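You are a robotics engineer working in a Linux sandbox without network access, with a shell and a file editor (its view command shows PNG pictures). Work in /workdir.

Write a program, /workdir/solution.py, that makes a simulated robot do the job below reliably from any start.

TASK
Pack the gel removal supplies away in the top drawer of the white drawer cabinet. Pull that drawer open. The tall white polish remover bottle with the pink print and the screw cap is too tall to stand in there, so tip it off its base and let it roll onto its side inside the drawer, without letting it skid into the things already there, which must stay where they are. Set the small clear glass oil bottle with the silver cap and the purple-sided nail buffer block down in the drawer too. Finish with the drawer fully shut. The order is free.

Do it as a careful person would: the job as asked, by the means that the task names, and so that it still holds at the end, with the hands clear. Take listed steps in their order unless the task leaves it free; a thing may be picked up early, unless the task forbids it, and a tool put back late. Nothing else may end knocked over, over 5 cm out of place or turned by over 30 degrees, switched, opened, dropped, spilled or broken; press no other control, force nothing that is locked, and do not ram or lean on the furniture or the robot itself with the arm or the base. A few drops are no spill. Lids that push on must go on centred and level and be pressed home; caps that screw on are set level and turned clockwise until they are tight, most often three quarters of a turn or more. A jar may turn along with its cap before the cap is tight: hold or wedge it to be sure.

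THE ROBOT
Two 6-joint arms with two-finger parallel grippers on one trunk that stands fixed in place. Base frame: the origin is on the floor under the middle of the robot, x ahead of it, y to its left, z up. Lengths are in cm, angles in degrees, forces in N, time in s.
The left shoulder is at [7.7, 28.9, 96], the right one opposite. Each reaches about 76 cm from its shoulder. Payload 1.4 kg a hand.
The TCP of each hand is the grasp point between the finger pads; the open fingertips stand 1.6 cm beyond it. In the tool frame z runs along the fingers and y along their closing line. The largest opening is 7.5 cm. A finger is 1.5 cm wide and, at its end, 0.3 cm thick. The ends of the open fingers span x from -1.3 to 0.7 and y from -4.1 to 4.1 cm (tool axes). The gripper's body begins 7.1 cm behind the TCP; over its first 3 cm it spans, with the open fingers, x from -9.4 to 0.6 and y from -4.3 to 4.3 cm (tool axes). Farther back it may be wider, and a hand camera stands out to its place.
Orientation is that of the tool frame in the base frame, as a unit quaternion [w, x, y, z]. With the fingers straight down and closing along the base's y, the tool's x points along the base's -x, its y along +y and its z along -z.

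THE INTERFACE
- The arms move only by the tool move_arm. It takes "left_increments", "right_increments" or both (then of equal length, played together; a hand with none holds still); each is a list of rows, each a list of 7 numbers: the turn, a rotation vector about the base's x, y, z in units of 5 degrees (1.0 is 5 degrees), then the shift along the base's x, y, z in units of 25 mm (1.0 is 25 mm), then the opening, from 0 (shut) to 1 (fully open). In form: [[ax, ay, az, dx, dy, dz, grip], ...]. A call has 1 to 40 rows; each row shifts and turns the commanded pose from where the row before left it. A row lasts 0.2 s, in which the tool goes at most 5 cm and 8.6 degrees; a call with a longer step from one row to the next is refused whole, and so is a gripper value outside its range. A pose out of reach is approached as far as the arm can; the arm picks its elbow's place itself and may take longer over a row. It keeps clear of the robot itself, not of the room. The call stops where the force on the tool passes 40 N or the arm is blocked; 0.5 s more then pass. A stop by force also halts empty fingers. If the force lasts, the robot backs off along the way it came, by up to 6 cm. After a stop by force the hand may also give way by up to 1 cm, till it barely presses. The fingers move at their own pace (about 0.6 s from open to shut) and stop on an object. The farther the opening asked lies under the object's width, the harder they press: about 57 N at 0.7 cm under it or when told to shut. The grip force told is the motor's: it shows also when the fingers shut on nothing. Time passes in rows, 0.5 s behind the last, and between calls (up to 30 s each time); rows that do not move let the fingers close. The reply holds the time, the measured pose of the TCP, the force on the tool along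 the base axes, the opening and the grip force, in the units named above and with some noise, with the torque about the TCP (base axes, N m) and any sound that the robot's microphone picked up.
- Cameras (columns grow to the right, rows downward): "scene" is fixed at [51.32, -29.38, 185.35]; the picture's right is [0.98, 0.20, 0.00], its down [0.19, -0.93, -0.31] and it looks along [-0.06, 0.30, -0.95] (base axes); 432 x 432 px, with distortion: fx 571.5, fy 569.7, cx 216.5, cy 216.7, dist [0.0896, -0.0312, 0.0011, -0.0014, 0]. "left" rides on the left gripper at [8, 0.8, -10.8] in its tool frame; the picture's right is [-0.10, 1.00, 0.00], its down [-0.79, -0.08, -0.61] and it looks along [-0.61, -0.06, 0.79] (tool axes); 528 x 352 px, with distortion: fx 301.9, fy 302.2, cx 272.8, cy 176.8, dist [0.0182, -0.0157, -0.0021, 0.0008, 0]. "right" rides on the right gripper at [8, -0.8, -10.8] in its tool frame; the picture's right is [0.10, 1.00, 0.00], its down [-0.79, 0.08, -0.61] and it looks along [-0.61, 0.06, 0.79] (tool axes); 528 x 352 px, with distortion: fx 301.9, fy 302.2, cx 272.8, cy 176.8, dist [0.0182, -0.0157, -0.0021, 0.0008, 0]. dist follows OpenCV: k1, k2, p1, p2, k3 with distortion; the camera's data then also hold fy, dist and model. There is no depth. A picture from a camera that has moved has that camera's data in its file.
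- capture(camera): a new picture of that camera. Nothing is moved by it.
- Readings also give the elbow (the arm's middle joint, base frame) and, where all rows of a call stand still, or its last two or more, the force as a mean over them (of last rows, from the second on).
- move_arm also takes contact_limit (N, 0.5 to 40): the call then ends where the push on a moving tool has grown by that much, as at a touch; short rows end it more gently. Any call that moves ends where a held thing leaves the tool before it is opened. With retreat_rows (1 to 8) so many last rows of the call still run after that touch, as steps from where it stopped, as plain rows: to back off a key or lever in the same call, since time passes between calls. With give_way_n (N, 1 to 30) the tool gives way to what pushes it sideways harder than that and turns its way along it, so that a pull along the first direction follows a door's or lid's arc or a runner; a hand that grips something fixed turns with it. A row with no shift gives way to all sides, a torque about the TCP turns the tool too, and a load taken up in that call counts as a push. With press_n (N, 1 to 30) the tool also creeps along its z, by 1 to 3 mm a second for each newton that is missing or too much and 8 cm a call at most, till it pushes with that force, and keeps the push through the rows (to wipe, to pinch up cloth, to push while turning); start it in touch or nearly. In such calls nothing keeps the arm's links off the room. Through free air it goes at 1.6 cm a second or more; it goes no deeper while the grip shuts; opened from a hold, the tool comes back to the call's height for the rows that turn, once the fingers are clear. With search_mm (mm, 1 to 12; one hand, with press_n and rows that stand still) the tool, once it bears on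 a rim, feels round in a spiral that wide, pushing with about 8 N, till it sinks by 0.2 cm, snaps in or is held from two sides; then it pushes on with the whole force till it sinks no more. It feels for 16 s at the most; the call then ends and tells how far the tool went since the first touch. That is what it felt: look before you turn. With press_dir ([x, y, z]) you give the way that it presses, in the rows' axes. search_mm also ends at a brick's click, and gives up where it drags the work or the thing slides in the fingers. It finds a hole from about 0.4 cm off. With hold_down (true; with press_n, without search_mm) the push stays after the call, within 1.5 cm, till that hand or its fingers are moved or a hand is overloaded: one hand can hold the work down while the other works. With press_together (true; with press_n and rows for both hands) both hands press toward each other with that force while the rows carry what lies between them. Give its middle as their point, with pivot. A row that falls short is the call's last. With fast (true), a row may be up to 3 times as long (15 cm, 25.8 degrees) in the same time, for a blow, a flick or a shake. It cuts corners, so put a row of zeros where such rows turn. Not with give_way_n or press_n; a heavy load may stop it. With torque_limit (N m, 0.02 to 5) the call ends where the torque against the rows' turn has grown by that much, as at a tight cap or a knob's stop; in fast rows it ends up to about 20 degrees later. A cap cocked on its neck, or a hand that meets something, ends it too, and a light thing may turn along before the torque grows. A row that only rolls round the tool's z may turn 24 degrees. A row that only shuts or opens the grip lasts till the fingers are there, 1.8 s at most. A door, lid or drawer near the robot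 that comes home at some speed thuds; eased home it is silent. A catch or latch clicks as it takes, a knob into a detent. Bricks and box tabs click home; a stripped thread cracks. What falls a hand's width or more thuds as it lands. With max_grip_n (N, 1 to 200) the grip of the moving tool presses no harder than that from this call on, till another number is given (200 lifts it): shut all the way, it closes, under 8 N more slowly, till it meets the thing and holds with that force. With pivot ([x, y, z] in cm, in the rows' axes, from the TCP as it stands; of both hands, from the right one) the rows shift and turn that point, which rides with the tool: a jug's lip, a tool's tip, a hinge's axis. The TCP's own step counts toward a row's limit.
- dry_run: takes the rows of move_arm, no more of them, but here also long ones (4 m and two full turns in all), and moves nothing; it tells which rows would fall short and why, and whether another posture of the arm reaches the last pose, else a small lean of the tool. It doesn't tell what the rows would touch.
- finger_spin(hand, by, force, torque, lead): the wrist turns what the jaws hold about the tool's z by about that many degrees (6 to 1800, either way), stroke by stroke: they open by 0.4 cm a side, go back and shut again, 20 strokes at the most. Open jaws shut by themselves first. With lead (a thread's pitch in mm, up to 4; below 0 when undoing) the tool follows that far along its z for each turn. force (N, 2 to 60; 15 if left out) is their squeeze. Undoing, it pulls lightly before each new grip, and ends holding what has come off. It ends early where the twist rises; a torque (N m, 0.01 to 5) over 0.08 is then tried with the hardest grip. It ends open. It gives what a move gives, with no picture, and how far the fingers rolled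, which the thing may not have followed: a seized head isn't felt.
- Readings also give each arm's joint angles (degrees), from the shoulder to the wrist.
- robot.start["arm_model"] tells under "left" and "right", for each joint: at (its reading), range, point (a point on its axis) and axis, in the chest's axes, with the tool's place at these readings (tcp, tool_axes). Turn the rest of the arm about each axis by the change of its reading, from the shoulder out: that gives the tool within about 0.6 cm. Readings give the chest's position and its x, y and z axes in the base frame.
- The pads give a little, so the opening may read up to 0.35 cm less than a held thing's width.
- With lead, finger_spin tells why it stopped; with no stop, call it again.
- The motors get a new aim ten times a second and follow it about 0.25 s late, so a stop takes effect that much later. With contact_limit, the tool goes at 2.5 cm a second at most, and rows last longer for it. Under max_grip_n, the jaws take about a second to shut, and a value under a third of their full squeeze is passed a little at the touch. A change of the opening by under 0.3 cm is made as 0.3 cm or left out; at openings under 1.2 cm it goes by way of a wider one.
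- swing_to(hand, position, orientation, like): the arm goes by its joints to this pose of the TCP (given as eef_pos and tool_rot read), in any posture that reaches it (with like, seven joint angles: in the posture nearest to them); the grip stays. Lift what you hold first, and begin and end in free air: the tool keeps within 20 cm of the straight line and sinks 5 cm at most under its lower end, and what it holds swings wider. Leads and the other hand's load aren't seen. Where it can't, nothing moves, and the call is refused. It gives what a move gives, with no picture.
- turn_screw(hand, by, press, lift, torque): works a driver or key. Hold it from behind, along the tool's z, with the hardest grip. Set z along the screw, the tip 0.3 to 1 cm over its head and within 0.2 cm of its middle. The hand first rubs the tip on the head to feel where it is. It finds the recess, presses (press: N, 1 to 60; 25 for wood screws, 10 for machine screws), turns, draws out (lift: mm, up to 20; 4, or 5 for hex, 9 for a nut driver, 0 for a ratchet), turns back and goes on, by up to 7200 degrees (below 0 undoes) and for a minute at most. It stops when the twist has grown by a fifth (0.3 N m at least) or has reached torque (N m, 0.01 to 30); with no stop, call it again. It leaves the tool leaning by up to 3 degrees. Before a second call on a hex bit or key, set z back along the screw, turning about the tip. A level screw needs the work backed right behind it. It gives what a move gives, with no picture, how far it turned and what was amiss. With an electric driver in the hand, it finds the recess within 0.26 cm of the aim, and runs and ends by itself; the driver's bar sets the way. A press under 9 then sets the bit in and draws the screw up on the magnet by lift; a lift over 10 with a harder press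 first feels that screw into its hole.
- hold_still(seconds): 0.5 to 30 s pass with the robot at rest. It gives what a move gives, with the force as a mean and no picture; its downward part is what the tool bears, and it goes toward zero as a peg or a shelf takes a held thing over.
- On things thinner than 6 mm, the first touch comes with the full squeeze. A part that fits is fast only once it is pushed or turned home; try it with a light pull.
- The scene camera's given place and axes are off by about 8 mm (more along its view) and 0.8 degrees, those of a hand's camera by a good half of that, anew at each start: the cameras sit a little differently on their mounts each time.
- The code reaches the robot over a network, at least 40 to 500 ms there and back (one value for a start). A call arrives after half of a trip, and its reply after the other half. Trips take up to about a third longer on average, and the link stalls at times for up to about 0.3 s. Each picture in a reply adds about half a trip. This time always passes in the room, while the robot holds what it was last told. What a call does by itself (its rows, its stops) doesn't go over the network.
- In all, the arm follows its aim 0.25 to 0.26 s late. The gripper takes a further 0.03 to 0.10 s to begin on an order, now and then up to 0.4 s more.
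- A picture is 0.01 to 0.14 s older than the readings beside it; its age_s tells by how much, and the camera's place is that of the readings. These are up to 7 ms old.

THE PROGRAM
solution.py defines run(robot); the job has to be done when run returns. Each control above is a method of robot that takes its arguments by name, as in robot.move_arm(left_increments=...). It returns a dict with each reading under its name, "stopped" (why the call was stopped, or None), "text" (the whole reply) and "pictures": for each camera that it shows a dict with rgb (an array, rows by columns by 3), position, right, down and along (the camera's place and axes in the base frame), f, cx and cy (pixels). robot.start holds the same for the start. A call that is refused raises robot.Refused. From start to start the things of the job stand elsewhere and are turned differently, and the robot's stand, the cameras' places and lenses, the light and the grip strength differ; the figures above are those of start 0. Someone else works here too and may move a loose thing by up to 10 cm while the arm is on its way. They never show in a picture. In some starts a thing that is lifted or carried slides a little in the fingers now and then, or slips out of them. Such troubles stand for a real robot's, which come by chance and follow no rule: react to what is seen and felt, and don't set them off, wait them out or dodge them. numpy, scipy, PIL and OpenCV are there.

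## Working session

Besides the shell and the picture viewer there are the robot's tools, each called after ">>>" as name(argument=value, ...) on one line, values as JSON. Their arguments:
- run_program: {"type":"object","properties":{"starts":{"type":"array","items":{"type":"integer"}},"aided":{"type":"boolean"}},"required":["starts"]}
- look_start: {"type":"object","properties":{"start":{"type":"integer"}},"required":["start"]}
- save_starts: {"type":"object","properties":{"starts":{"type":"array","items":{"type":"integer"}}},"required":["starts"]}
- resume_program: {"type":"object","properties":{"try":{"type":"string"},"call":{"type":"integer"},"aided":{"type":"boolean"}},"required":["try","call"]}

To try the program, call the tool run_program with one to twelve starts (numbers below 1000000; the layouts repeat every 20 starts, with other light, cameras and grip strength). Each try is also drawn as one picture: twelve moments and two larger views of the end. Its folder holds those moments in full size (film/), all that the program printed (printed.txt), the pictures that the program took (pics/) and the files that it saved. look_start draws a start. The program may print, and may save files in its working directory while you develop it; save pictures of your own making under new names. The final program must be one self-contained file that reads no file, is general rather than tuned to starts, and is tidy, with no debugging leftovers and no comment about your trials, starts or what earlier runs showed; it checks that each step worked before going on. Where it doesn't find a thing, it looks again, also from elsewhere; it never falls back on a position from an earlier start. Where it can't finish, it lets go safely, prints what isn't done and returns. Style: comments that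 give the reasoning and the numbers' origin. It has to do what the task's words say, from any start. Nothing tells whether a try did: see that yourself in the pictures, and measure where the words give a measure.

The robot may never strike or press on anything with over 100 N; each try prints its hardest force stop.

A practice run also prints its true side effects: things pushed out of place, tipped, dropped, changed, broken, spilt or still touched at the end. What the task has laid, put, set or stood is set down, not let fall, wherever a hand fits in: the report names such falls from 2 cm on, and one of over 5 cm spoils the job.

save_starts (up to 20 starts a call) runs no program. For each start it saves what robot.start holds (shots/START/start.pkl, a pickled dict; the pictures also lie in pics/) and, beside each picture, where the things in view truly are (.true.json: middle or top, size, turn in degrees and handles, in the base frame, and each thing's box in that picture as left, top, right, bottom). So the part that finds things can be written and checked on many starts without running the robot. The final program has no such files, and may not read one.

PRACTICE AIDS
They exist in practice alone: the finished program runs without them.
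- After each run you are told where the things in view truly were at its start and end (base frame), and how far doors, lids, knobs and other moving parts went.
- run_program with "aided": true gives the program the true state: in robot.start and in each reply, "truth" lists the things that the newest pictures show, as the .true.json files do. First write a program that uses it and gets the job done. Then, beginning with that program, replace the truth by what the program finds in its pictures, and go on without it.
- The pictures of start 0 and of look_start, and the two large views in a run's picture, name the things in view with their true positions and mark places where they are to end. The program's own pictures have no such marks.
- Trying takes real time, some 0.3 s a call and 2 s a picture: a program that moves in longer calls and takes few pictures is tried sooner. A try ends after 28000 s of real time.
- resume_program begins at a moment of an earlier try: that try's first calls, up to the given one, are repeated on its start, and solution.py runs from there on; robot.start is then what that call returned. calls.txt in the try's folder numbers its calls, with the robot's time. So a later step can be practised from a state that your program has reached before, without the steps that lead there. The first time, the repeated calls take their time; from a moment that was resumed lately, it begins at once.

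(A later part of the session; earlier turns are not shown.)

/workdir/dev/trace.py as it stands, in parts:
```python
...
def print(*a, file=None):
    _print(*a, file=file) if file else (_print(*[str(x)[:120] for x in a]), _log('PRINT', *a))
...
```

```bash
cd /workdir && cat src/70_job.py
```

```text
# --------------------------------------------------------------------------
# The job.
# --------------------------------------------------------------------------

# The remover is thin plastic and the buffer is foam, so they get some ten times their weight.  Glass bears more.
GRIP_FORCE = {REMOVER: 20.0, OIL: 30.0, BUFFER: 8.0}
FULL_GRIP = 200.0       # lifts the limit; the smooth bar needs all of the grip against the catch's 15 to 35 N
EASY_GRIP = 30.0        # holds the bar against the runners' drag, and still lets the fingers turn on it
OPEN_ENOUGH = 24.0      # the contents take up about 10 cm, and the falling remover needs 14 more
SHUT = 0.5              # the pictures show the shut drawer within 0.2 cm of flush
ASTRAY = 3.0            # two views of one thing differ by less, for all the play in the arms
PUSHES = 3              # tries at pushing the remover over before it is tipped in the fingers
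TRIES = 8               # failures at one part of the job before it is given up
# Directions to look in (room's frame): down and ahead, then from either side, then flatter.
SIDES = np.array([(0.2, 0.0, -1.0), (0.2, 0.45, -1.0), (0.2, -0.45, -1.0), (0.8, 0.0, -1.0)])


def patch(us, vs, zs):
    """A lattice of points."""
    return np.stack(grid(us, vs, zs), -1)


def moved_with(p, R, old, new):
    """A pose of the tool on a thing that has turned up elsewhere.  A big change calls for a new plan instead."""
    own = 2 if old.lying else np.abs(old.axes[2]).argmin()
    turned = wrap(bearing(new.axes[:, own]) - bearing(old.axes[:, own]), 360 if old.lying else SYMMETRY[old.name])
    if abs(turned) > 15 or np.linalg.norm((new.centre - old.centre)[:2]) > ASTRAY:
        raise Trouble("it doesn't lie as thought")
    return new.centre + turn(2, turned) @ (p - old.centre), turn(2, turned) @ R


class Job:
    """Works out, again and again, what is to be done next from what has been seen."""

    def __init__(self, robot):
        self.robot = robot
        readings = dict(robot.start)
        left, right = self.hands = [Hand(robot, name, readings) for name in HANDS]
        left.other, right.other = right, left
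        self.hand = left                # the one at work
        self.room = None
        self.opened = False             # the drawer is out, and its contents are known
        self.way_back = None            # the hand that drew it out, and its poses from over the handle to the catch
        self.set_down = set()           # what a hand has put in the drawer
        self.pushes = 0                 # tries at pushing the remover over
        self.failures = collections.Counter()

    def choose(self, plan, *details):
        """Give the work to the hand with the cheapest plan; returns that plan's poses."""
        plans = [plan(hand, *details) for hand in self.hands]
        best = np.argmin([cost + 0.3 * (hand is not self.hand) for hand, (cost, _, _) in zip(self.hands, plans)])
        if not np.isfinite(plans[best][0]):
            raise Trouble("neither arm reaches")
        self.hand = self.hands[best]
        return plans[best][1:]

    # ---- looking

    def look_at(self, points, along, hand=None):
        """A picture of points (room's frame) from about 45 cm; None if no hand gets there."""
        details = self.room.to_base(points), self.room.axes @ along, 45.0
        plans = {h: plan_view(h, *details) for h in ([hand] if hand else self.hands)}
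        hand = min(plans, key=lambda h: plans[h][0] + 0.7 * (h is not self.hand))
        cost, p, R = plans[hand]
        if cost > 10:
            return None
        self.hand, hand.opening = hand, FULL_GAP
        hand.travel(p, R)
        return hand.look()

    def look_at_cabinet(self, hand=None, **options):
        """How the cabinet's front shows, from the first side from which it shows well; else None."""
        for aside in np.roll((0.0, 0.3, -0.3), self.failures["opening"] + self.failures["shutting"]):
            view = self.look_at(patch([FRONT_U], (-15, 0, 15), (25, 40, 55, 66)), (0.75, aside, -0.65), hand)
            seen = view and Seen(view, self.room, **options)
            if seen and seen.score > 0.4:       # a fit that is a drawer or an edge off scores less
                return seen
        return None

    def calibrate(self, hand):
        """The cabinet's front shows how a hand is skewed, and where the cabinet stands."""
        seen = self.look_at_cabinet(hand, about=(FRONT_U, 0, 52), reach=8.0, rolls=(-5, -2.5, 0, 2.5, 5), tilt=2.5)
        if seen:
            p, R = hand.read_pose()
            hand.skew = hand.skew - to_rotvec(seen.turn) @ hand.wrist_axes(p, R)
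            self.room.origin[:2] -= (seen.undo(p) - p)[:2]

    def find_furniture(self):
        """Roughly in the scene picture, then closely with each hand's camera."""
        def views():
            yield View(self.robot.start["pictures"]["scene"])
            for hand in self.hands:
                hand.park()
            yield View(self.robot.capture(camera="scene")["pictures"]["scene"])
            for hand in self.hands:
                yield hand.look()

        fits = (find_room(Sight(view, furniture=True)) for view in views())
        room = next((room for room, score in fits if score > 0.3), None)
        if room is None:
            raise Trouble("the cabinet isn't in sight")
        room.missing = dict.fromkeys(SIZE)
        self.room = self.hands[0].room = self.hands[1].room = room
        for hand in self.hands:
            self.calibrate(hand)

    def spot(self, view, wanted=None):
        """Enter the things that a picture shows.  Returns the wanted one just as it shows there, or None."""
        room, sight, feet, found = self.room, Sight(view), self.room.footing(), {}
        for name in [*room.things, *room.missing]:
            # Someone may have moved it by 10 cm, and the remover's middle goes as far when it falls.
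            last = room.things.get(name)
            near = np.linalg.norm((feet - last.centre)[:, :2], axis=1) < 15 if last else ...
            thing, score = find_thing(sight, name, feet[near], last)
            # What merely happens to be in the picture has to show whole, and more surely.
            spare, whole = (0.0, 0.6) if name == wanted else (0.04, 0.9)
            if score > SURE[name] + spare and share_in_sight(view, thing) > whole:
                # A flat line of sight tells the place worse than it is known already.
                if name == wanted or name in room.missing or unit(view.eye - thing.centre)[2] > 0.7:
                    found[name] = thing
        if wanted in found and not self.inside(wanted):
            # A small difference is one between the views, and holds for the neighbours too.
            shift = (found[wanted].centre - room.things[wanted].centre) * (1, 1, 0)
            for name, thing in room.things.items():
                thing.centre += shift * (np.linalg.norm(shift) < ASTRAY and not self.inside(name))
        for thing in found.values():
            room.note(thing)
        return found.get(wanted)

    def look_in_drawer(self, along, wanted=None, pulls=None):
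        """Enter how far the drawer is out and what is in it.  Returns the wanted thing, and where the floor showed."""
        room = self.room
        points = np.r_[patch(np.linspace(FRONT_U - room.pull, 0, 5), (-12, 0, 12), [DRAWER_Z + 3]),
                       patch([2 - room.pull], (-12, 0, 12), [GAP_TOP_Z])]
        if wanted in room.things:
            points = np.r_[points, np.repeat(room.to_room(room.things[wanted].box().corners()), 2, 0)]
        view = self.look_at(points, along)
        if not view:
            return None, False
        seen = Seen(view, room, (-10, 0, GAP_TOP_Z), 2.0, (-1.5, 0, 1.5), pulls)
        if seen.score > 0.35:
            room.pull, view = max(seen.pull, 0.0), seen.righted(view)
        elif pulls is not None:
            return None, False
        thing = self.spot(view, wanted)
        boxes, shown = find_contents(view, room)
        for box in [] if room.missing else boxes:
            if np.min([b.distance(box.corners()) for b in room.contents] + [np.full(8, np.inf)], 0).max() > 1.5:
                room.contents.append(box)
        return thing, shown

    def check(self, name):
        """See how a thing has come to rest in the drawer."""
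        if not any(self.look_in_drawer(along, name)[0] for along in SIDES):
            self.room.lose(name, self.room.things[name].centre)
            raise Trouble("it doesn't show in the drawer")

    def survey(self):
        """Look for what is missing, from one side after another."""
        room = self.room
        # First round where it was; then over the desk in patches that fill a picture, and in the drawer (None).
        last = [near for near in room.missing.values() if near is not None]
        spots = [None if room.in_drawer(near) else room.to_room(near)[:2] for near in last]
        spots += [(-16, 36), (-16, 54), None, (5, 36), (5, 58)]
        sides = np.roll(SIDES, -max(max(self.failures[name] for name in room.missing) - 1, 0), 0)
        for along, spot in itertools.product(sides, spots):
            if not room.missing:
                return
            if spot is not None:
                view = self.look_at(patch((-11, 0, 11), (-11, 0, 11), [DESK_Z + 3]) + (*spot, 0), along + (0.25, 0, 0))
                if view:
                    self.spot(view)
            elif self.opened:
                self.look_in_drawer(along)
        for name in list(room.missing):
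            print(f"The {name} isn't to be found.")
            del room.missing[name]

    # ---- the drawer

    def grip_handle(self, p, R):
        """Come in along the fingers and shut them on the bar."""
        hand = self.hand
        hand.move(p - HANDLE_CLEAR * R[:, 2], R, within=0.3)
        hand.follow(p, R, 4.0)
        if not 0.5 < hand.fingers(0, EASY_GRIP) < 1.9:      # the bar is 1.2 cm thick
            self.leave_handle()
            raise Trouble("the fingers missed the handle")

    def leave_handle(self):
        """Let go and back off.  Returns the pose at which the fingers opened."""
        hand = self.hand
        hand.relax()
        hand.fingers(HANDLE_GAP)
        p, R = hand.pose()
        hand.follow(p - HANDLE_CLEAR * R[:, 2], R, 6.0)
        return p, R

    def open_drawer(self):
        """Steer to the handle by the hand's camera, draw the drawer out, and map its floor."""
        room = self.room
        p, R = self.choose(plan_pull)
        hand, inwards = self.hand, room.axes[:, 0]
        hand.opening = HANDLE_GAP
        hand.travel(p[0], R[0])
        seen = Seen(hand.look(), room, (-room.pull, 0, HANDLE_Z), 3.0, (-2, 0, 2))
        if seen.score < 0.22 or np.linalg.norm(seen.shift) > ASTRAY:
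            hand.shun(p[0], R[0])
            if not room.pull:
                self.calibrate(hand)
            raise Trouble("the handle doesn't show where it should")
        room.origin[:2] += seen.shift[:2]
        p = p + seen.shift
        self.grip_handle(p[1], R[1])
        hand.fingers(0, FULL_GRIP)
        freed = hand.creep(-inwards, lambda: (p[1] - hand.pose()[0]) @ inwards > CATCH + 1.0)
        slipped = hand.fingers(0, EASY_GRIP) < 0.5
        if freed and not slipped and not hand.follow(p[3:], R[3:], 7.0):
            # The runners' drag keeps the soft arm short of its aim; that is made up once.
            lag = (hand.pose()[0] - p[-1]) @ inwards
            if lag > 0.7:
                hand.follow(p[-1], R[-1], 4.0, strain=-min(lag, 2.0) * inwards)
        slipped = hand.read("finger_gap") < 0.5
        there, axes = self.leave_handle()
        out = -room.to_room(there)[0]
        if slipped or out < CATCH:
            hand.shun(p[1], R[1])
        if out < CATCH:
            raise Trouble("the drawer didn't come")
        room.slide(out)
        hand.withdraw(5.0)
        # The way back ends short of the catch, with the tool as it was turned for the shut drawer.
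        back = [i for i in range(len(p) - 1, 2, -1) if (p[i] - there) @ inwards > 2.0]
        p_back, R_back = np.r_[[hand.pose()[0], there], p[back + [2]]], np.r_[[axes, axes], R[back + [1]]]
        self.way_back = None if slipped else (hand, p_back, R_back)

        # Look from more sides till nearly all of the floor that is out has been seen.
        shown, pulls = False, np.arange(0, 42, 0.8) if slipped else room.pull + np.arange(-4, 4.1, 0.8)
        for along in SIDES:
            shown = shown | self.look_in_drawer(along, pulls=None if np.any(shown) else pulls)[1]
            if np.any(shown) and shown[:int((room.pull - 4) / FLOOR_CELL)].mean() > 0.85:
                break
        if not np.any(shown) or room.pull < (OPEN_ENOUGH if self.failures["opening"] else -room.to_room(p[-1])[0] - 3):
            raise Trouble("the drawer doesn't show as open")
        self.opened = True

    def press_home(self):
        """Work the drawer into its catch.  That clicks about 1 mm short of home, so one more step follows."""
        hand, inwards = self.hand, self.room.axes[:, 0]
        if hand.creep(inwards, lambda: "click" in hand.heard):
            hand.creep(inwards, lambda: True)

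    def guide_in(self):
        """Take the drawer back by its handle, the way it came.  Returns how far out the hand has left it."""
        hand, p, R = self.way_back
        self.hand, self.way_back, hand.opening = hand, None, HANDLE_GAP
        hand.travel(p[0], R[0])
        self.grip_handle(p[1], R[1])
        if not hand.follow(p[2:], R[2:], 6.0):
            self.press_home()
        return -self.room.to_room(self.leave_handle()[0])[0]

    def push_in(self):
        """Push the drawer in by its front.  Returns how far out the hand has left it."""
        p, R = self.choose(plan_push)
        hand, inwards = self.hand, self.room.axes[:, 0]
        hand.fingers(0, 10.0)
        hand.travel(p[0], R[0])
        hand.move(p[1], R[1], within=0.5)
        if not hand.follow(p[2:], R[2:], 5.0):
            self.press_home()
        p, R = hand.pose()
        hand.follow(p - 4.0 * inwards + 2.0 * UP, R, 8.0)
        return FRONT_U - self.room.to_room(p + R @ (-0.3, 0, FINGERTIP))[0]

    def shut_drawer(self):
        """The catch snaps a loose drawer home and jolts what is in it, so the handle is held if it can be."""
        room = self.room
        for hand in self.hands:
            hand.heard = ""
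        out = self.guide_in() if self.way_back else self.push_in()
        clicked = "click" in self.hand.heard
        room.slide(0.0 if clicked else max(0.0, out))
        self.hand.withdraw(5.0)
        seen = room.pull < 4 and self.look_at_cabinet(about=(0, 0, HANDLE_Z), reach=3.0, rolls=(-2, 0, 2),
                                                      pulls=np.arange(0, 4.1, 0.5))
        # The catch clicks as it takes; only a plain gap in the picture counts against that.
        if seen and (not clicked or seen.pull > CATCH):
            room.slide(seen.pull)
        if room.pull > SHUT:
            raise Trouble("the drawer is still out")

    # ---- the things

    def home_in(self, name, planned, p, R):
        """Look at a thing from close by.  Returns a planned pose of the tool as moved with it."""
        thing = self.spot(self.hand.look(), name)
        # The view from here is flat, so a thing that seems to have fallen over is looked at again from above.
        if thing is None or thing.height != planned.height:
            self.room.lose(name, planned.centre)
            self.hand.shun(p, R)
            raise Trouble("it doesn't show as it was")
        return moved_with(p, R, planned, thing)

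    def close_on(self, name, width):
        """Shut the fingers and tell by their gap whether they hold the thing; if not, they end open."""
        hand = self.hand
        # The buffer's foam gives by a quarter, and the oil's cap is half its width.  Pads and remover give by
        # up to 0.6 cm; with less of a gap, it is held off its middle and could be squeezed out.  That limit
        # eases with each grip that it has ruled out, in case the pads are softer.
        least = width - 0.55 - 0.1 * self.failures["grip", name] if name == REMOVER else 0.62 * width
        for _ in range(3):
            opening, gap = hand.opening, hand.fingers(0, GRIP_FORCE[name])
            if least < gap < width + 0.7:
                return True
            hand.fingers(opening)
            if gap < width:
                break
            # A fingertip has caught on something, such as the desk's edge.
            hand.move(hand.pose()[0] + 0.35 * UP, within=0.15)
        self.failures["grip", name] += 1
        return False

    def close_in(self, carry, name):
        """Steer by the hand's camera, in two looks, to just short of a grip.  Returns the grip's pose."""
        hand, planned, p, R = carry.hand, copy.deepcopy(self.room.things[name]), carry.p, carry.R
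        hand.opening, raised = FULL_GAP, raising(hand, planned, p, R)
        hand.travel(p - STAND_OFF * (R @ raised)[:, 2], R @ raised)
        for second, back in enumerate((4.0, 3.0)):
            before, (p, R) = p, self.home_in(name, planned, carry.p, carry.R)
            if second and name != BUFFER:
                # A fit may settle on lines inside a bottle's outline.  That puts it too
                # far away, never too near, so the nearer of the two ranges counts.
                sight = unit(R @ raised @ (STAND_OFF * UP - hand.camera.eye))
                p = p - max((p - before) @ sight, 0) * sight
            hand.opening = open_for(carry.width, PICK_SPARE - self.room.leeway)
            # The hand may think itself a little too high or low; the plans go by the desk's true height.
            way = [*p[:2], carry.p[2]] - np.array([[0.0], [3.0]]) * R[:, 2]
            if hand.quality(way, R[None], hand.opening, without=[name], graze=True).min() < 0.3:
                hand.shun(carry.p, carry.R)
                raise Trouble("the planned grip can't be taken where it lies")
            axes = R if second else R @ raised
            hand.move(p - back * axes[:, 2], axes, within=0.3)
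        return p, R

    def pick(self, carry, name):
        """Grip a thing and lift it.  The flat buffer is taken with the fingertips felt down to the desk."""
        room, hand = self.room, carry.hand
        p, R = self.close_in(carry, name)
        if name == BUFFER:
            hand.touch_down(p, R)
            hand.follow(hand.pose()[0] - 0.25 * UP, R, 3.0)
        else:
            hand.follow(p, R, 4.0)
        if not self.close_on(name, carry.width):
            hand.shun(p, R)
            raise Trouble("the fingers didn't close on it")
        thing = room.things.pop(name)
        thing.centre[2] += p[2] - carry.p[2]
        centre, axes = in_tool(thing, *hand.pose())
        hand.load, hand.unloaded = (name, centre * (1, 0, 1), axes), hand.slack
        hand.width = hand.read("finger_gap")
        self.set_down.discard(name)
        hand.withdraw(5.0)
        room.leeway = 0.0
        self.still_held()

    def still_held(self):
        """Fingers that have shut by more than the pads give have lost their hold."""
        hand = self.hand
        if hand.read("finger_gap") > hand.width - 0.6:
            return
        thing, hand.width = hand.held(), hand.fingers(0)
        if hand.width > 0.7:
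            # They have caught a bottle by its cap, which is no hold to carry it by.
            self.lower_here()
        else:
            hand.load, hand.slack = None, hand.unloaded
        if not hand.load:
            self.room.lose(thing.name, thing.centre)
        raise Trouble("it slipped in the fingers")

    def put(self, places):
        """Set what is held down at the best of some places, feeling for the ground."""
        hand = self.hand
        p, R, cost = put_poses(hand, places, *hand.load[1:], hand.width + 0.4)
        if not np.isfinite(cost).any():
            raise Trouble("there is no place for it within reach")
        p, R = p[cost.argmin()], R[cost.argmin()]
        hand.travel(p + 9.0 * UP, R)
        hand.move(p + SLIDE * UP, R, speed=6.0)
        self.still_held()
        hand.touch_down(p, R)
        self.still_held()
        self.let_go()

    def let_go(self):
        """Open only a little wider than the thing, so that the fingers touch no neighbour."""
        hand = self.hand
        thing = hand.held()
        self.room.note(thing)
        if self.inside(thing.name):
            self.set_down.add(thing.name)
        hand.load, hand.slack = None, hand.unloaded
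        hand.relax()
        hand.fingers(open_for(hand.width, 2.4))
        hand.withdraw()

    def carry(self, name, carry):
        """Pick and put.  A remover that is still to be tipped is checked when the hand comes back to it."""
        self.hand = carry.hand
        self.pick(carry, name)
        self.put(carry.places)
        if name in self.set_down and not self.to_be_tipped(name):
            self.check(name)

    def tip(self):
        """Push the remover over, by its cap, where it stands in the drawer."""
        room = self.room
        self.pushes += 1
        p, R = self.choose(plan_tip)
        hand = self.hand
        hand.opening = FULL_GAP
        hand.travel(p[0], R[0])
        p = p + self.home_in(REMOVER, copy.deepcopy(room.things[REMOVER]), p[0], R[0])[0] - p[0]
        hand.fingers(FORK_GAP)
        hand.move(p[1], R[1], within=0.3)
        hand.follow(p[2:], R[2:], 3.0)
        hand.move(p[0], R[0])
        # It is looked for where it should have fallen: its middle half a width and half a length farther in.
        fallen = room.things[REMOVER].centre + sum(SIZE[REMOVER][1:]) / 2 * room.axes[:, 0]
        room.note(Thing(REMOVER, fallen, room.axes @ turn(1, 90)))
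        self.check(REMOVER)
        if not room.things[REMOVER].lying:
            raise Trouble("it still stands")

    # ---- what comes next

    def inside(self, name):
        return name in self.room.things and self.room.in_drawer(self.room.things[name].centre)

    def packed(self, name):
        """The remover has to lie, and the oil to stand, for it might leak."""
        return name in self.set_down and self.inside(name) and self.room.things[name].lying == (name == REMOVER)

    def to_be_tipped(self, name):
        """Whether this is the remover, and it stands in the drawer with room to fall."""
        if name != REMOVER or name not in self.set_down or not self.inside(name) or self.pushes >= PUSHES:
            return False
        thing = self.room.things[name]
        return thing.axes[2, 2] > 0.95 and room_to_fall(self.room, thing.centre - UP * thing.height / 2) > 0.3

    def plan_for(self, name):
        """The remover is stood up, to be pushed over.  Failing that, it is let go leaning past its balance, or laid."""
        thing = self.room.things[name]
        leans = (0, 35, 90)[int(self.pushes >= PUSHES):] if name == REMOVER else [0]
        for twice, lean in itertools.product((False, True) if thing.lying else [False], leans):
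            carry = plan_carry(self.hands, thing, drawer_places(self.room, name, lean), twice)
            if carry.hand:
                break
        return carry

    def cost_after(self, first, others):
        """What other things will cost once the first carry's thing is in its place, and maybe in their way."""
        if not first.hand:
            return 0.0
        name, things = first.end.name, self.room.things
        was, things[name] = things[name], first.end
        cost = sum(min(self.plan_for(other).cost, 100.0) for other in others if other != name)
        things[name] = was
        return cost

    def doubt(self, name):
        """No plan reaches a thing: it was seen wrongly, its only grip is shunned, or it lies against another."""
        for hand in self.hands:
            hand.shunned.clear()
        self.room.leeway = min(self.room.leeway + 0.5, 1.5)
        self.room.lose(name, self.room.things[name].centre)
        raise Trouble("neither arm can bring it to the drawer")

    def next_step(self):
        """What the next step is about, and the step; None when nothing more can be done before shutting."""
        room = self.room
        if room.missing:
            return "looking", self.survey
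        if not self.opened:
            return "opening", self.open_drawer
        todo = [name for name in SIZE if name in room.things and not self.packed(name) and self.failures[name] < TRIES]
        if REMOVER in todo and self.to_be_tipped(REMOVER):
            return REMOVER, self.tip
        # The remover goes first, while it has room to fall; the others in the order that is easier.
        for names in [n for n in todo if n == REMOVER], [n for n in todo if n != REMOVER]:
            plans = {name: self.plan_for(name) for name in names}
            name = min(names, key=lambda n: plans[n].cost + self.cost_after(plans[n], names), default=None)
            if name and plans[name].hand:
                return name, lambda: self.carry(name, plans[name])
        return (todo[0], lambda: self.doubt(todo[0])) if todo else None

    def attempt(self, about, step):
        """Take a step; if it fails, say why and get the hand free."""
        try:
            step()
            return True
        except Trouble as trouble:
            print(f"{about}: {trouble}")
            self.failures[about] += 1
            self.get_free()
            return False

    def get_free(self):
        """Back away, and put down what is held: on the desk, in the drawer, or else on whatever lies below."""
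        hand = self.hand
        hand.withdraw(6.0)
        for make, lean in (desk_places, 0), (drawer_places, 0), (desk_places, 90), (None, 0):
            if hand.load:
                try:
                    self.still_held()
                    if make:
                        self.put(make(self.room, hand.load[0], lean))
                    else:
                        self.lower_here()
                except Trouble:
                    hand.withdraw(6.0)

    def lower_here(self):
        """Set what is held straight down, if there is bare ground under all of it."""
        room, hand, thing = self.room, self.hand, self.hand.held()
        p, R = hand.pose()
        for support in room.supports()[::2]:
            foot = np.r_[thing.centre[:2], support.centre[2] + support.half[2]]
            rim = foot + (thing.box().corners() - thing.centre) * (1.3, 1.3, 0)
            if support.distance(rim).max() < 0.1 and footroom(room, thing.name, foot) > 0:
                over = thing.centre[2] - thing.height / 2 - foot[2]
                if over > SLIDE + 1.0:
                    hand.move(p - (over - SLIDE) * UP, R, speed=6.0)
                hand.touch_down(p - over * UP, R)
                return self.let_go()

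    def work(self):
        """The whole job, as far as it can be done."""
        while not self.attempt("finding the cabinet", self.find_furniture):
            if self.failures["finding the cabinet"] >= 2:
                return
        # Each thing may need some carries, but the job has to end even if they lead nowhere.
        for _ in range(60):
            step = self.next_step()
            if step is None or self.failures[step[0]] >= TRIES or self.hand.load:
                break
            self.attempt(*step)
        for _ in range(3):
            # A standing remover would be knocked over by the cabinet's rail.
            blocked = self.hand.load or self.inside(REMOVER) and not self.room.things[REMOVER].lying
            if self.room.pull > SHUT and not blocked:
                self.attempt("shutting", self.shut_drawer)

    def leave(self):
        """Park both arms, the one that worked last first."""
        for hand in self.hand, self.hand.other:
            self.hand = hand
            if not self.attempt("parking", hand.park):
                self.attempt("parking", hand.park)

    def undone(self):
        if self.room is None:
            return ["the cabinet wasn't found, so nothing is packed"]
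        left = [f"the {name} isn't packed as it should be" for name in SIZE if not self.packed(name)]
        return left + ["the drawer isn't shut"] * bool(self.room.pull > SHUT)


def run(robot):
    job = Job(robot)
    job.work()
    job.leave()
    undone = job.undone()
    print("Not done: " + "; ".join(undone) + "." if undone else "All three things are in the drawer, and it is shut.")
```

```bash
cd /workdir && cat dev/trace.py && ls runs | tail -15 && grep -n "" runs/058_start191/log.txt | tail -40 | cut -c1-260
```

```text
# ---- development tracing (not part of the final program)
import pickle, time
np.set_printoptions(precision=2, suppress=True, linewidth=200)
_J = {}
def _log(*a):
    with open('log.txt', 'a') as f: print('%.0f' % _J['job'].hand.readings['time_s'] if _J else '', *a, file=f)
def _rr(p): return _J['job'].room.to_room(p)
def _wrap(cls, name, before=None, after=None):
    f = getattr(cls, name) if cls else globals()[name]
    def g(*a, **k):
        if before: before(*a, **k)
        t0 = time.process_time(); r = f(*a, **k)
        if after: after(r, time.process_time() - t0, *a, **k)
        return r
    if cls: setattr(cls, name, g)
    else: globals()[name] = g
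def _looked(v, dt, h):
    _J['n'] = _J.get('n', -1) + 1; j = _J['job']
    pickle.dump(dict(view=vars(v), room=j.room and (j.room.origin, j.room.yaw, j.room.pull), hand=h.name, pose=h.pose(), step=_J.get('step'), truth=_J.get('truth')), open('look_%02d.pkl' % _J['n'], 'wb'))
    _log('look', _J['n'], h.name, 'at', _rr(h.pose()[0]) if j.room else '', 'z', h.pose()[1][:, 2])
_wrap(Job, '__init__', after=lambda r, dt, s, robot: (_J.update(job=s), _log('mounts', [h.mount for h in s.hands])))
_wrap(Hand, 'look', after=_looked)
class _Robot:
    def __init__(s, r): s.r = r; s.start = r.start; s.Refused = r.Refused; s.move_arm = r.move_arm
    def capture(s, camera):
        x = s.r.capture(camera=camera); _J['truth'] = x.get('truth'); return x
_run = run
def run(robot): _run(_Robot(robot))
def _err(t):
    n = {REMOVER: 'polish remover bottle', OIL: 'cuticle oil bottle', BUFFER: 'nail buffer'}[t.name]
    x = next((x for x in _J.get('truth') or [] if x['name'] == n and (t.name != BUFFER or abs(x['size'][1] - 2.7) < .01)), None)
    return ('err', t.centre - x['centre'] - (x['tilt'] < 45) * UP * (SIZE[t.name][2] - x['size'][2]) / 2, 'tilt', x['tilt']) if x else ()
def _errh(s):
    x = next((x for x in _J.get('truth') or [] if x['name'] == 'top drawer'), None)
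    return ('true handle', _rr(x['handles'][0]), x['now']) if x else ()
_wrap(Job, 'attempt', lambda s, about, step: (_J.update(step=about), _log('==', about)), lambda r, dt, s, about, step: _log('== done' if r else '== FAILED', about, 'cpu %.0f' % dt, 'pull %.1f' % s.room.pull if s.room else '', {n[:3]: (_rr(t.centre), t.lying) for n, t in s.room.things.items()} if s.room else ''))
_wrap(Job, 'next_step', after=lambda r, dt, s: _log('planned in %.1f' % dt))
_wrap(Job, 'plan_for', after=lambda c, dt, s, name: _log('plan', name, 'cost %.1f' % c.cost, c.hand and (c.hand.name, c.R[:, 2], c.width, 'lean', c.places.lean, 'z', round(c.places.centre[0][2]))))
_wrap(Seen, '__init__', after=lambda r, dt, s, *a, **k: _log('  seen %.2f' % s.score, s.shift, to_rotvec(s.turn), 'pull %.1f' % s.pull, *_errh(s)))
_wrap(None, 'find_room', after=lambda r, dt, s: _log('  room %.2f' % r[1], r[0] and (r[0].origin, r[0].yaw)))
_wrap(None, 'find_thing', after=lambda r, dt, s, name, feet, last=None: r[0] and r[1] > SURE[name] - .12 and _log('  ', name[:3], '%.2f' % r[1], 'ok' if r[1] > SURE[name] else 'no', _rr(r[0].centre), 'h', r[0].height, 'yaw %.0f' % bearing(r[0].axes[:, 2 if r[0].lying else 0]), 'sight %.2f' % share_in_sight(s.view, r[0]), *_err(r[0])))
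_wrap(None, 'find_contents', after=lambda r, dt, v, room: _log('  contents', [(_rr(b.centre)[:2], 2 * b.half[:2]) for b in r[0]]))
_wrap(Hand, 'fingers', after=lambda r, dt, h, *a: _log('fingers', h.name, a, '->', r, 'at', _rr(h.pose()[0]), 'slack', h.slack[:3]))
_wrap(Hand, 'touch_down', before=lambda *a: _J.update(lags=[]), after=lambda r, dt, h, p, R: _log('touched', h.pose()[0] - p, 'F', h.read('contact_force'), 'lags', np.array(_J.pop('lags'))))
_wrap(Hand, 'follow', after=lambda r, dt, h, p, *a, **k: 'lags' in _J and np.ndim(p) == 1 and _J['lags'].append(h.pose()[0][2] - p[2]))
_wrap(Hand, 'send', after=lambda r, dt, h, *a, **k: (r or 'heard' in h.readings['text']) and _log('  SEND', h.name, r, [l[:160] for l in h.readings['text'].split('\n') if not l.startswith(('left_', 'right_', 'chest', 'time_s', 'left joints', 'right joints'))], 'at', _rr(h.pose()[0])))
_wrap(Job, 'let_go', before=lambda s: _J.update(put=s.hand.held(), puth=s.hand.name))
def _puterr(v, dt, h):
    t = _J.pop('put', None)
    if t: _log('  PUT', t.name[:3], _J['puth'], 'meant', _rr(t.centre), 'in' if _J['job'].room.in_drawer(t.centre) else 'desk', *[x @ _J['job'].room.axes if isinstance(x, np.ndarray) else x for x in _err(t)])
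_wrap(Hand, 'look', after=_puterr)
_print = print
def print(*a, file=None):
    _print(*a, file=file) if file else (_print(*[str(x)[:120] for x in a]), _log('PRINT', *a))
def _crept(r, dt, h, way, done): _log('crept', r, _J.pop('steps', None))
_wrap(Hand, 'creep', before=lambda *a: _J.update(steps=[]), after=_crept)
def _step(r, dt, h, *a, **k):
    if 'steps' in _J: _J['steps'].append('%.1f/%.0f/%s%s' % (_rr(h.pose()[0])[0], np.linalg.norm(h.read('contact_force')), next((x['now'] for x in h.readings.get('truth') or [] if x['name'] == 'top drawer'), '?'), '!' * ('click' in h.readings['text'])))
_wrap(Hand, 'send', after=_step)
057_start179
057_start180
057_start181
058_start182
058_start183
058_start184
058_start185
058_start186
058_start187
058_start188
058_start189
058_start190
058_start191
058_start192
058_start193
115:416 look 17 left at [-16.    58.76  82.42] z [-0.  0. -1.]
116:416    oil 0.53 ok [-15.85  58.63  79.6 ] h 7.2 yaw -1 sight 1.00 err [ 0.06 -0.25 -0.  ] tilt 0
117:424 fingers left (0, 30.0) -> 3.47 at [-15.86  58.84  78.52] slack [0.09 0.04 0.04]
118:452 touched [0.09 0.04 0.1 ] F [-0.6, 0.3, 3.9] lags [ 0.12  0.06 -0.03 -0.    0.15  0.04 -0.26  0.22  0.02  0.22  0.45  0.9 ]
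119:454 fingers left (5.87,) -> 5.88 at [-21.27  35.07  78.67] slack [0.09 0.04 0.04]
120:457 == done oil bottle cpu 4 pull 36.9 {'pol': (array([-7.11,  4.71, 58.95]), np.True_), 'nai': (array([-11.24,  -5.66,  57.2 ]), False), 'oil': (array([-21.42,  34.84,  79.6 ]), np.False_)}
121:457 plan oil bottle cost 1.7 ('right', array([ 0.29,  0.5 , -0.82]), np.float64(3.5), 'lean', 0.0, 'z', 60)
122:457 planned in 0.2
123:457 == oil bottle
124:466 look 18 right at [-24.07  30.46  86.15] z [ 0.29  0.5  -0.82]
125:466   PUT oil left meant [-21.42  34.84  79.7 ] desk err [-0.05 -0.45  0.1 ] tilt 0
126:466    oil 0.58 ok [-21.16  36.02  79.61] h 7.2 yaw 59 sight 1.00 err [0.21 0.73 0.01] tilt 0
127:470 look 19 right at [-22.3   34.1   82.08] z [ 0.3   0.49 -0.82]
128:470    oil 0.59 ok [-21.22  35.97  79.79] h 7.2 yaw 59 sight 1.00 err [0.15 0.68 0.19] tilt 0
129:477 fingers right (0, 30.0) -> 3.47 at [-21.04  35.98  78.99] slack [ 0.04  0.06 -0.01]
130:504 touched [ 0.26 -0.19 -0.08] F [-8.9, 0.3, 4.9] lags [ 0.1   0.13 -0.01 -0.03  0.1  -0.02 -0.01 -0.07 -0.17  0.13  0.52]
131:508 fingers right (5.87,) -> 5.88 at [-3.65 -6.08 59.29] slack [ 0.04  0.06 -0.01]
132:515 look 20 right at [-17.57  -6.67  91.32] z [ 0.08 -0.15 -0.99]
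133:515   PUT oil right meant [-3.66 -6.18 60.07] in err [ 0.42 -0.03 -0.03] tilt 0
134:515   seen 0.62 [ 0.09 -0.41 -0.15] [ 0.02 -0.2  -0.51] pull 36.9 true handle [-36.77  -0.37  60.7 ] 36.7
135:515    pol 0.50 ok [-7.08  4.6  58.99] h 4.8 yaw -17 sight 1.00 err [0.38 0.54 0.09] tilt 90
136:515    nai 0.45 ok [-11.16  -5.63  56.82] h 1.3 yaw 1 sight 1.00 err [ 0.32  0.61 -0.38] tilt 0
137:515    oil 0.52 ok [-4.03 -5.8  60.7 ] h 7.2 yaw 73 sight 1.00 err [0.05 0.35 0.6 ] tilt 0
138:515   contents [(array([-19.53,  -6.5 ]), array([3.9 , 3.15])), (array([-24.5,  -6.5]), array([3.13, 4.15])), (array([-24.1 ,   4.54]), array([10.38,  5.24]))]
139:515 == done oil bottle cpu 8 pull 36.9 {'pol': (array([-7.08,  4.6 , 58.95]), np.True_), 'nai': (array([-11.16,  -5.63,  57.2 ]), False), 'oil': (array([-4.03, -5.8 , 60.15]), np.False_)}
140:515 planned in 0.0
141:515 == shutting
142:529 fingers right (0, 30.0) -> 1.09 at [-36.89  -0.16  60.38] slack [-0.02  0.1  -0.04]
143:544   SEND right None ['heard: click'] at [ 0.4  -0.03 60.36]
144:544 crept True ['-4.8/11/5.17', '-4.0/17/4.33', '-3.3/10/3.7', '-2.5/13/2.88', '-1.9/15/2.24', '-1.2/18/1.53', '-0.3/9/0.71', '0.4/17/-0.0!']
145:544 crept True ['0.4/5/-0.0']
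146:548 fingers right (3.6,) -> 3.58 at [-0.67 -0.09 59.77] slack [-0.02  0.1  -0.04]
147:556 look 21 right at [-13.38   3.34  72.61] z [ 0.29 -0.17 -0.94]
148:556   seen 0.48 [-0.12 -0.41  0.03] [-0.07 -0.26 -0.51] pull -0.0 true handle [-0.17 -0.46 60.7 ] 0.12
149:556 == done shutting cpu 3 pull 0.0 {'pol': (array([29.83,  4.6 , 58.95]), np.True_), 'nai': (array([25.75, -5.63, 57.2 ]), False), 'oil': (array([32.87, -5.8 , 60.15]), np.False_)}
150:556 == parking
151:562 == done parking cpu 0 pull 0.0 {'pol': (array([29.83,  4.6 , 58.95]), np.True_), 'nai': (array([25.75, -5.63, 57.2 ]), False), 'oil': (array([32.87, -5.8 , 60.15]), np.False_)}
152:562 == parking
153:562 == done parking cpu 0 pull 0.0 {'pol': (array([29.83,  4.6 , 58.95]), np.True_), 'nai': (array([25.75, -5.63, 57.2 ]), False), 'oil': (array([32.87, -5.8 , 60.15]), np.False_)}
154:562 PRINT All three things are in the drawer, and it is shut.
```

```bash
cd /workdir && tail -25 runs/058_start191/calls.txt | cut -c1-260
```

```text
198 507.8 s move_arm
199 510.5 s move_arm
200 514.8 s move_arm
201 515.0 s capture
202 522.6 s move_arm
203 524.5 s move_arm
204 526.6 s move_arm
205 529.0 s move_arm
206 536.0 s move_arm
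207 536.9 s move_arm
208 537.9 s move_arm
209 538.8 s move_arm
210 539.7 s move_arm
211 540.7 s move_arm
212 541.6 s move_arm
213 542.5 s move_arm
214 543.5 s move_arm
215 544.5 s move_arm
216 546.4 s move_arm
217 547.9 s move_arm
218 549.8 s move_arm
219 552.0 s move_arm
220 556.2 s move_arm
221 556.5 s capture
222 562.3 s move_arm
```

```bash
cd /workdir; grep -n "FRONT_U\b" src/30_room.py | head -3; grep -n "HANDLE_GAP\|HANDLE_CLEAR\|^CATCH" src/*.py | head; sed -n 1,12p runs/058_start191/log.txt | cut -c1-200
```

```text
9:FRONT_U = 4.3               # the cabinet's front, behind the handle's bar
100:        front = FRONT_U - self.pull
107:        return [self.box(FRONT_U, 55, -CABINET_HALF, CABINET_HALF, 0, CABINET_Z),
src/30_room.py:18:CATCH = 2.0                 # the drawer's catch holds over this much of its way
src/60_plans.py:9:HANDLE_GAP = 3.6        # round the 1.2 cm bar; the far finger still fits between bar and drawer front
src/60_plans.py:10:HANDLE_CLEAR = 3.5      # drawn back by this much, the fingertips are clear of the bar
src/60_plans.py:268:    free = hand.quality(p, R, HANDLE_GAP, without=["drawer"], graze=True).min(1)
src/60_plans.py:270:    for beyond in (2.0 * room.axes[:, 0], HANDLE_CLEAR * R[:, -1, :, 2]):
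src/60_plans.py:271:        free = np.minimum(free, hand.quality(p[:, -1] - beyond, R[:, -1], HANDLE_GAP, without=["drawer"]))
src/70_job.py:184:        hand.move(p - HANDLE_CLEAR * R[:, 2], R, within=0.3)
src/70_job.py:194:        hand.fingers(HANDLE_GAP)
src/70_job.py:196:        hand.follow(p - HANDLE_CLEAR * R[:, 2], R, 6.0)
src/70_job.py:204:        hand.opening = HANDLE_GAP
0 mounts [array([-0.11, -0.49,  0.66]), array([ 0.44, -0.15, -0.07])]
0 == finding the cabinet
0   room 0.63 (array([ 70.76, -27.87,   0.  ]), 0.15341860920957906)
9 look 0 left at [-28.54   7.96  71.31] z [ 0.56 -0.32 -0.77]
9   seen 0.50 [-1.3   0.17  0.57] [-0.81 -0.08  2.49] pull 0.0 true handle [-1.76 -0.13 60.7 ] 0.0
23 look 1 right at [-13.03   3.54  72.99] z [ 0.3  -0.16 -0.94]
23   seen 0.48 [-0.24  0.19 -0.12] [-2.39  0.41  1.27] pull 0.0 true handle [-0.08  0.79 60.7 ] 0.0
23 == done finding the cabinet cpu 5 pull 0.0 {}
23 planned in 0.0
23 == looking
33 look 2 left at [-35.47  38.65 104.83] z [ 0.32 -0.08 -0.94]
33    pol 0.53 ok [-11.89  47.4   82.63] h 13.6 yaw 2 sight 1.00 err [ 0.21 -0.03 -0.12] tilt 0
```

```bash
cd /workdir && cat > solution.py <<'E'
import numpy as np
def run(robot):
    def show(r, tag):
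        print(tag, r['right_eef_pos'], r['right_contact_force'], r['stopped'], [l[:200] for l in r['text'].split('\n') if not l.startswith(('left_', 'right_', 'chest', 'time_s', 'left joints', 'right joints'))], next((x['now'] for x in r.get('truth') or [] if x['name'] == 'top drawer'), '?'))
    show(robot.start, 'start')
    show(robot.move_arm(right_increments=[[0,0,0,0.2,0,0,0]]), 'step')
    show(robot.move_arm(right_increments=[[0,0,0,0,0,0,0]]), 'zero')
    show(robot.move_arm(right_increments=[[0,0,0,0.2,0,0,0]]), 'step')
    for i in range(8):
        show(robot.move_arm(right_increments=[[0,0,0,-0.2,0,0,0]]), 'back')
E
```

```text
(no output)
```

>>> resume_program(try="058_start191", call=214, aided=true)

```text
start 191: the program ran to its end; ended at 554 s after 11 calls; force stops 0; side effects: stock unit drawer6 is still touched; picture: runs/059_start191/film.png
truly, at the start (base frame, cm): top drawer middle [88.5, -28.0, 58.9], slid to 0.0 (shut 0.0, open 41.5); polish remover bottle middle [56.7, 19.3, 82.6], turned -99.0 degrees; cuticle oil bottle middle [53.0, 31.3, 78.6], turned -90.0 degrees; nail buffer middle [45.0, 17.7, 76.6], turned 174.0 degrees; lid middle [56.7, 19.3, 88.7], turned -99.0 degrees; oil brush cap middle [53.0, 31.3, 80.2], turned -90.0 degrees
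truly, at the end (base frame, cm): top drawer middle [86.1, -28.0, 58.9], slid to 2.38 (shut 0.0, open 41.5); polish remover bottle middle [95.9, -23.4, 58.9], turned -106.0 degrees; cuticle oil bottle middle [99.3, -33.7, 59.1], turned 165.0 degrees; nail buffer middle [91.9, -33.8, 57.2], turned -179.0 degrees; second drawer middle [88.5, -28.0, 48.3], slid to 0.0 (shut 0.0, open 41.5); third drawer middle [88.5, -28.0, 37.7], slid to 0.0 (shut 0.0, open 41.5); hand towel middle [97.5, -24.5, 69.1], its own corners [[75.9, -11.9, 68.3], [76.0, -12.8, 68.9], [75.7, -13.2, 69.4], [77.5, -12.5, 70.0]], 26% lying open; lid middle [101.7, -25.2, 58.9], turned -106.0 degrees; desk towel middle [74.9, 4.1, 76.3], its own corners [[69.6, 9.6, 76.1], [69.4, 9.1, 76.3], [69.6, 9.0, 76.5], [70.0, 9.4, 76.6]], 28% lying open; fourth drawer middle [88.5, -28.0, 27.1], slid to 0.0 (shut 0.0, open 41.5)
truly, parts that move: top drawer slides from 0 (shut) to 415 (open) mm: 0 at the start, 0 to 367.2 on the way, 23.8 at the end; second drawer slides from 0 (shut) to 415 (open) mm: 0 at the start, 0 to 0 on the way, 0 at the end; third drawer slides from 0 (shut) to 415 (open) mm: 0 at the start, 0 to 0 on the way, 0 at the end; fourth drawer slides from 0 (shut) to 415 (open) mm: 0 at the start, 0 to 0 on the way, 0 at the end; sanding bit turns from 0 (shut) to 360 (open) degrees: 0 at the start, 0 to 0 on the way, 0 at the end
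start [69.48, -27.57, 60.32] [-15.5, -1.0, 8.1] None ['heard: click'] -0.0
step [69.44, -27.61, 60.36] [-2.4, 2.0, 4.3] None [] -0.0
zero [69.44, -27.61, 60.37] [-1.6, 1.6, 4.3] None [] -0.0
step [69.45, -27.61, 60.37] [-1.5, 2.0, 3.6] None ['right hand out of reach, approached as far as the arm can: row 1 (row 1: the arm is stretched; short by 0.6 cm and 0.0 degrees)'] -0.0
back [69.52, -27.59, 60.32] [-9.7, 0.3, 4.8] None [] -0.0
back [69.53, -27.54, 60.4] [8.2, 2.1, -0.4] None [] 0.0
back [69.49, -27.52, 60.43] [16.3, 3.9, -3.7] None [] 0.07
back [69.32, -27.55, 60.43] [18.4, 3.1, -6.7] None [] 0.22
back [68.9, -27.44, 60.41] [14.6, 2.8, -4.2] None [] 0.63
back [68.39, -27.42, 60.42] [13.4, 3.0, -3.3] None [] 1.13
back [67.75, -27.36, 60.39] [11.1, 1.6, -1.5] None [] 1.77
back [67.14, -27.37, 60.36] [8.8, 1.6, -0.5] None [] 2.38
```

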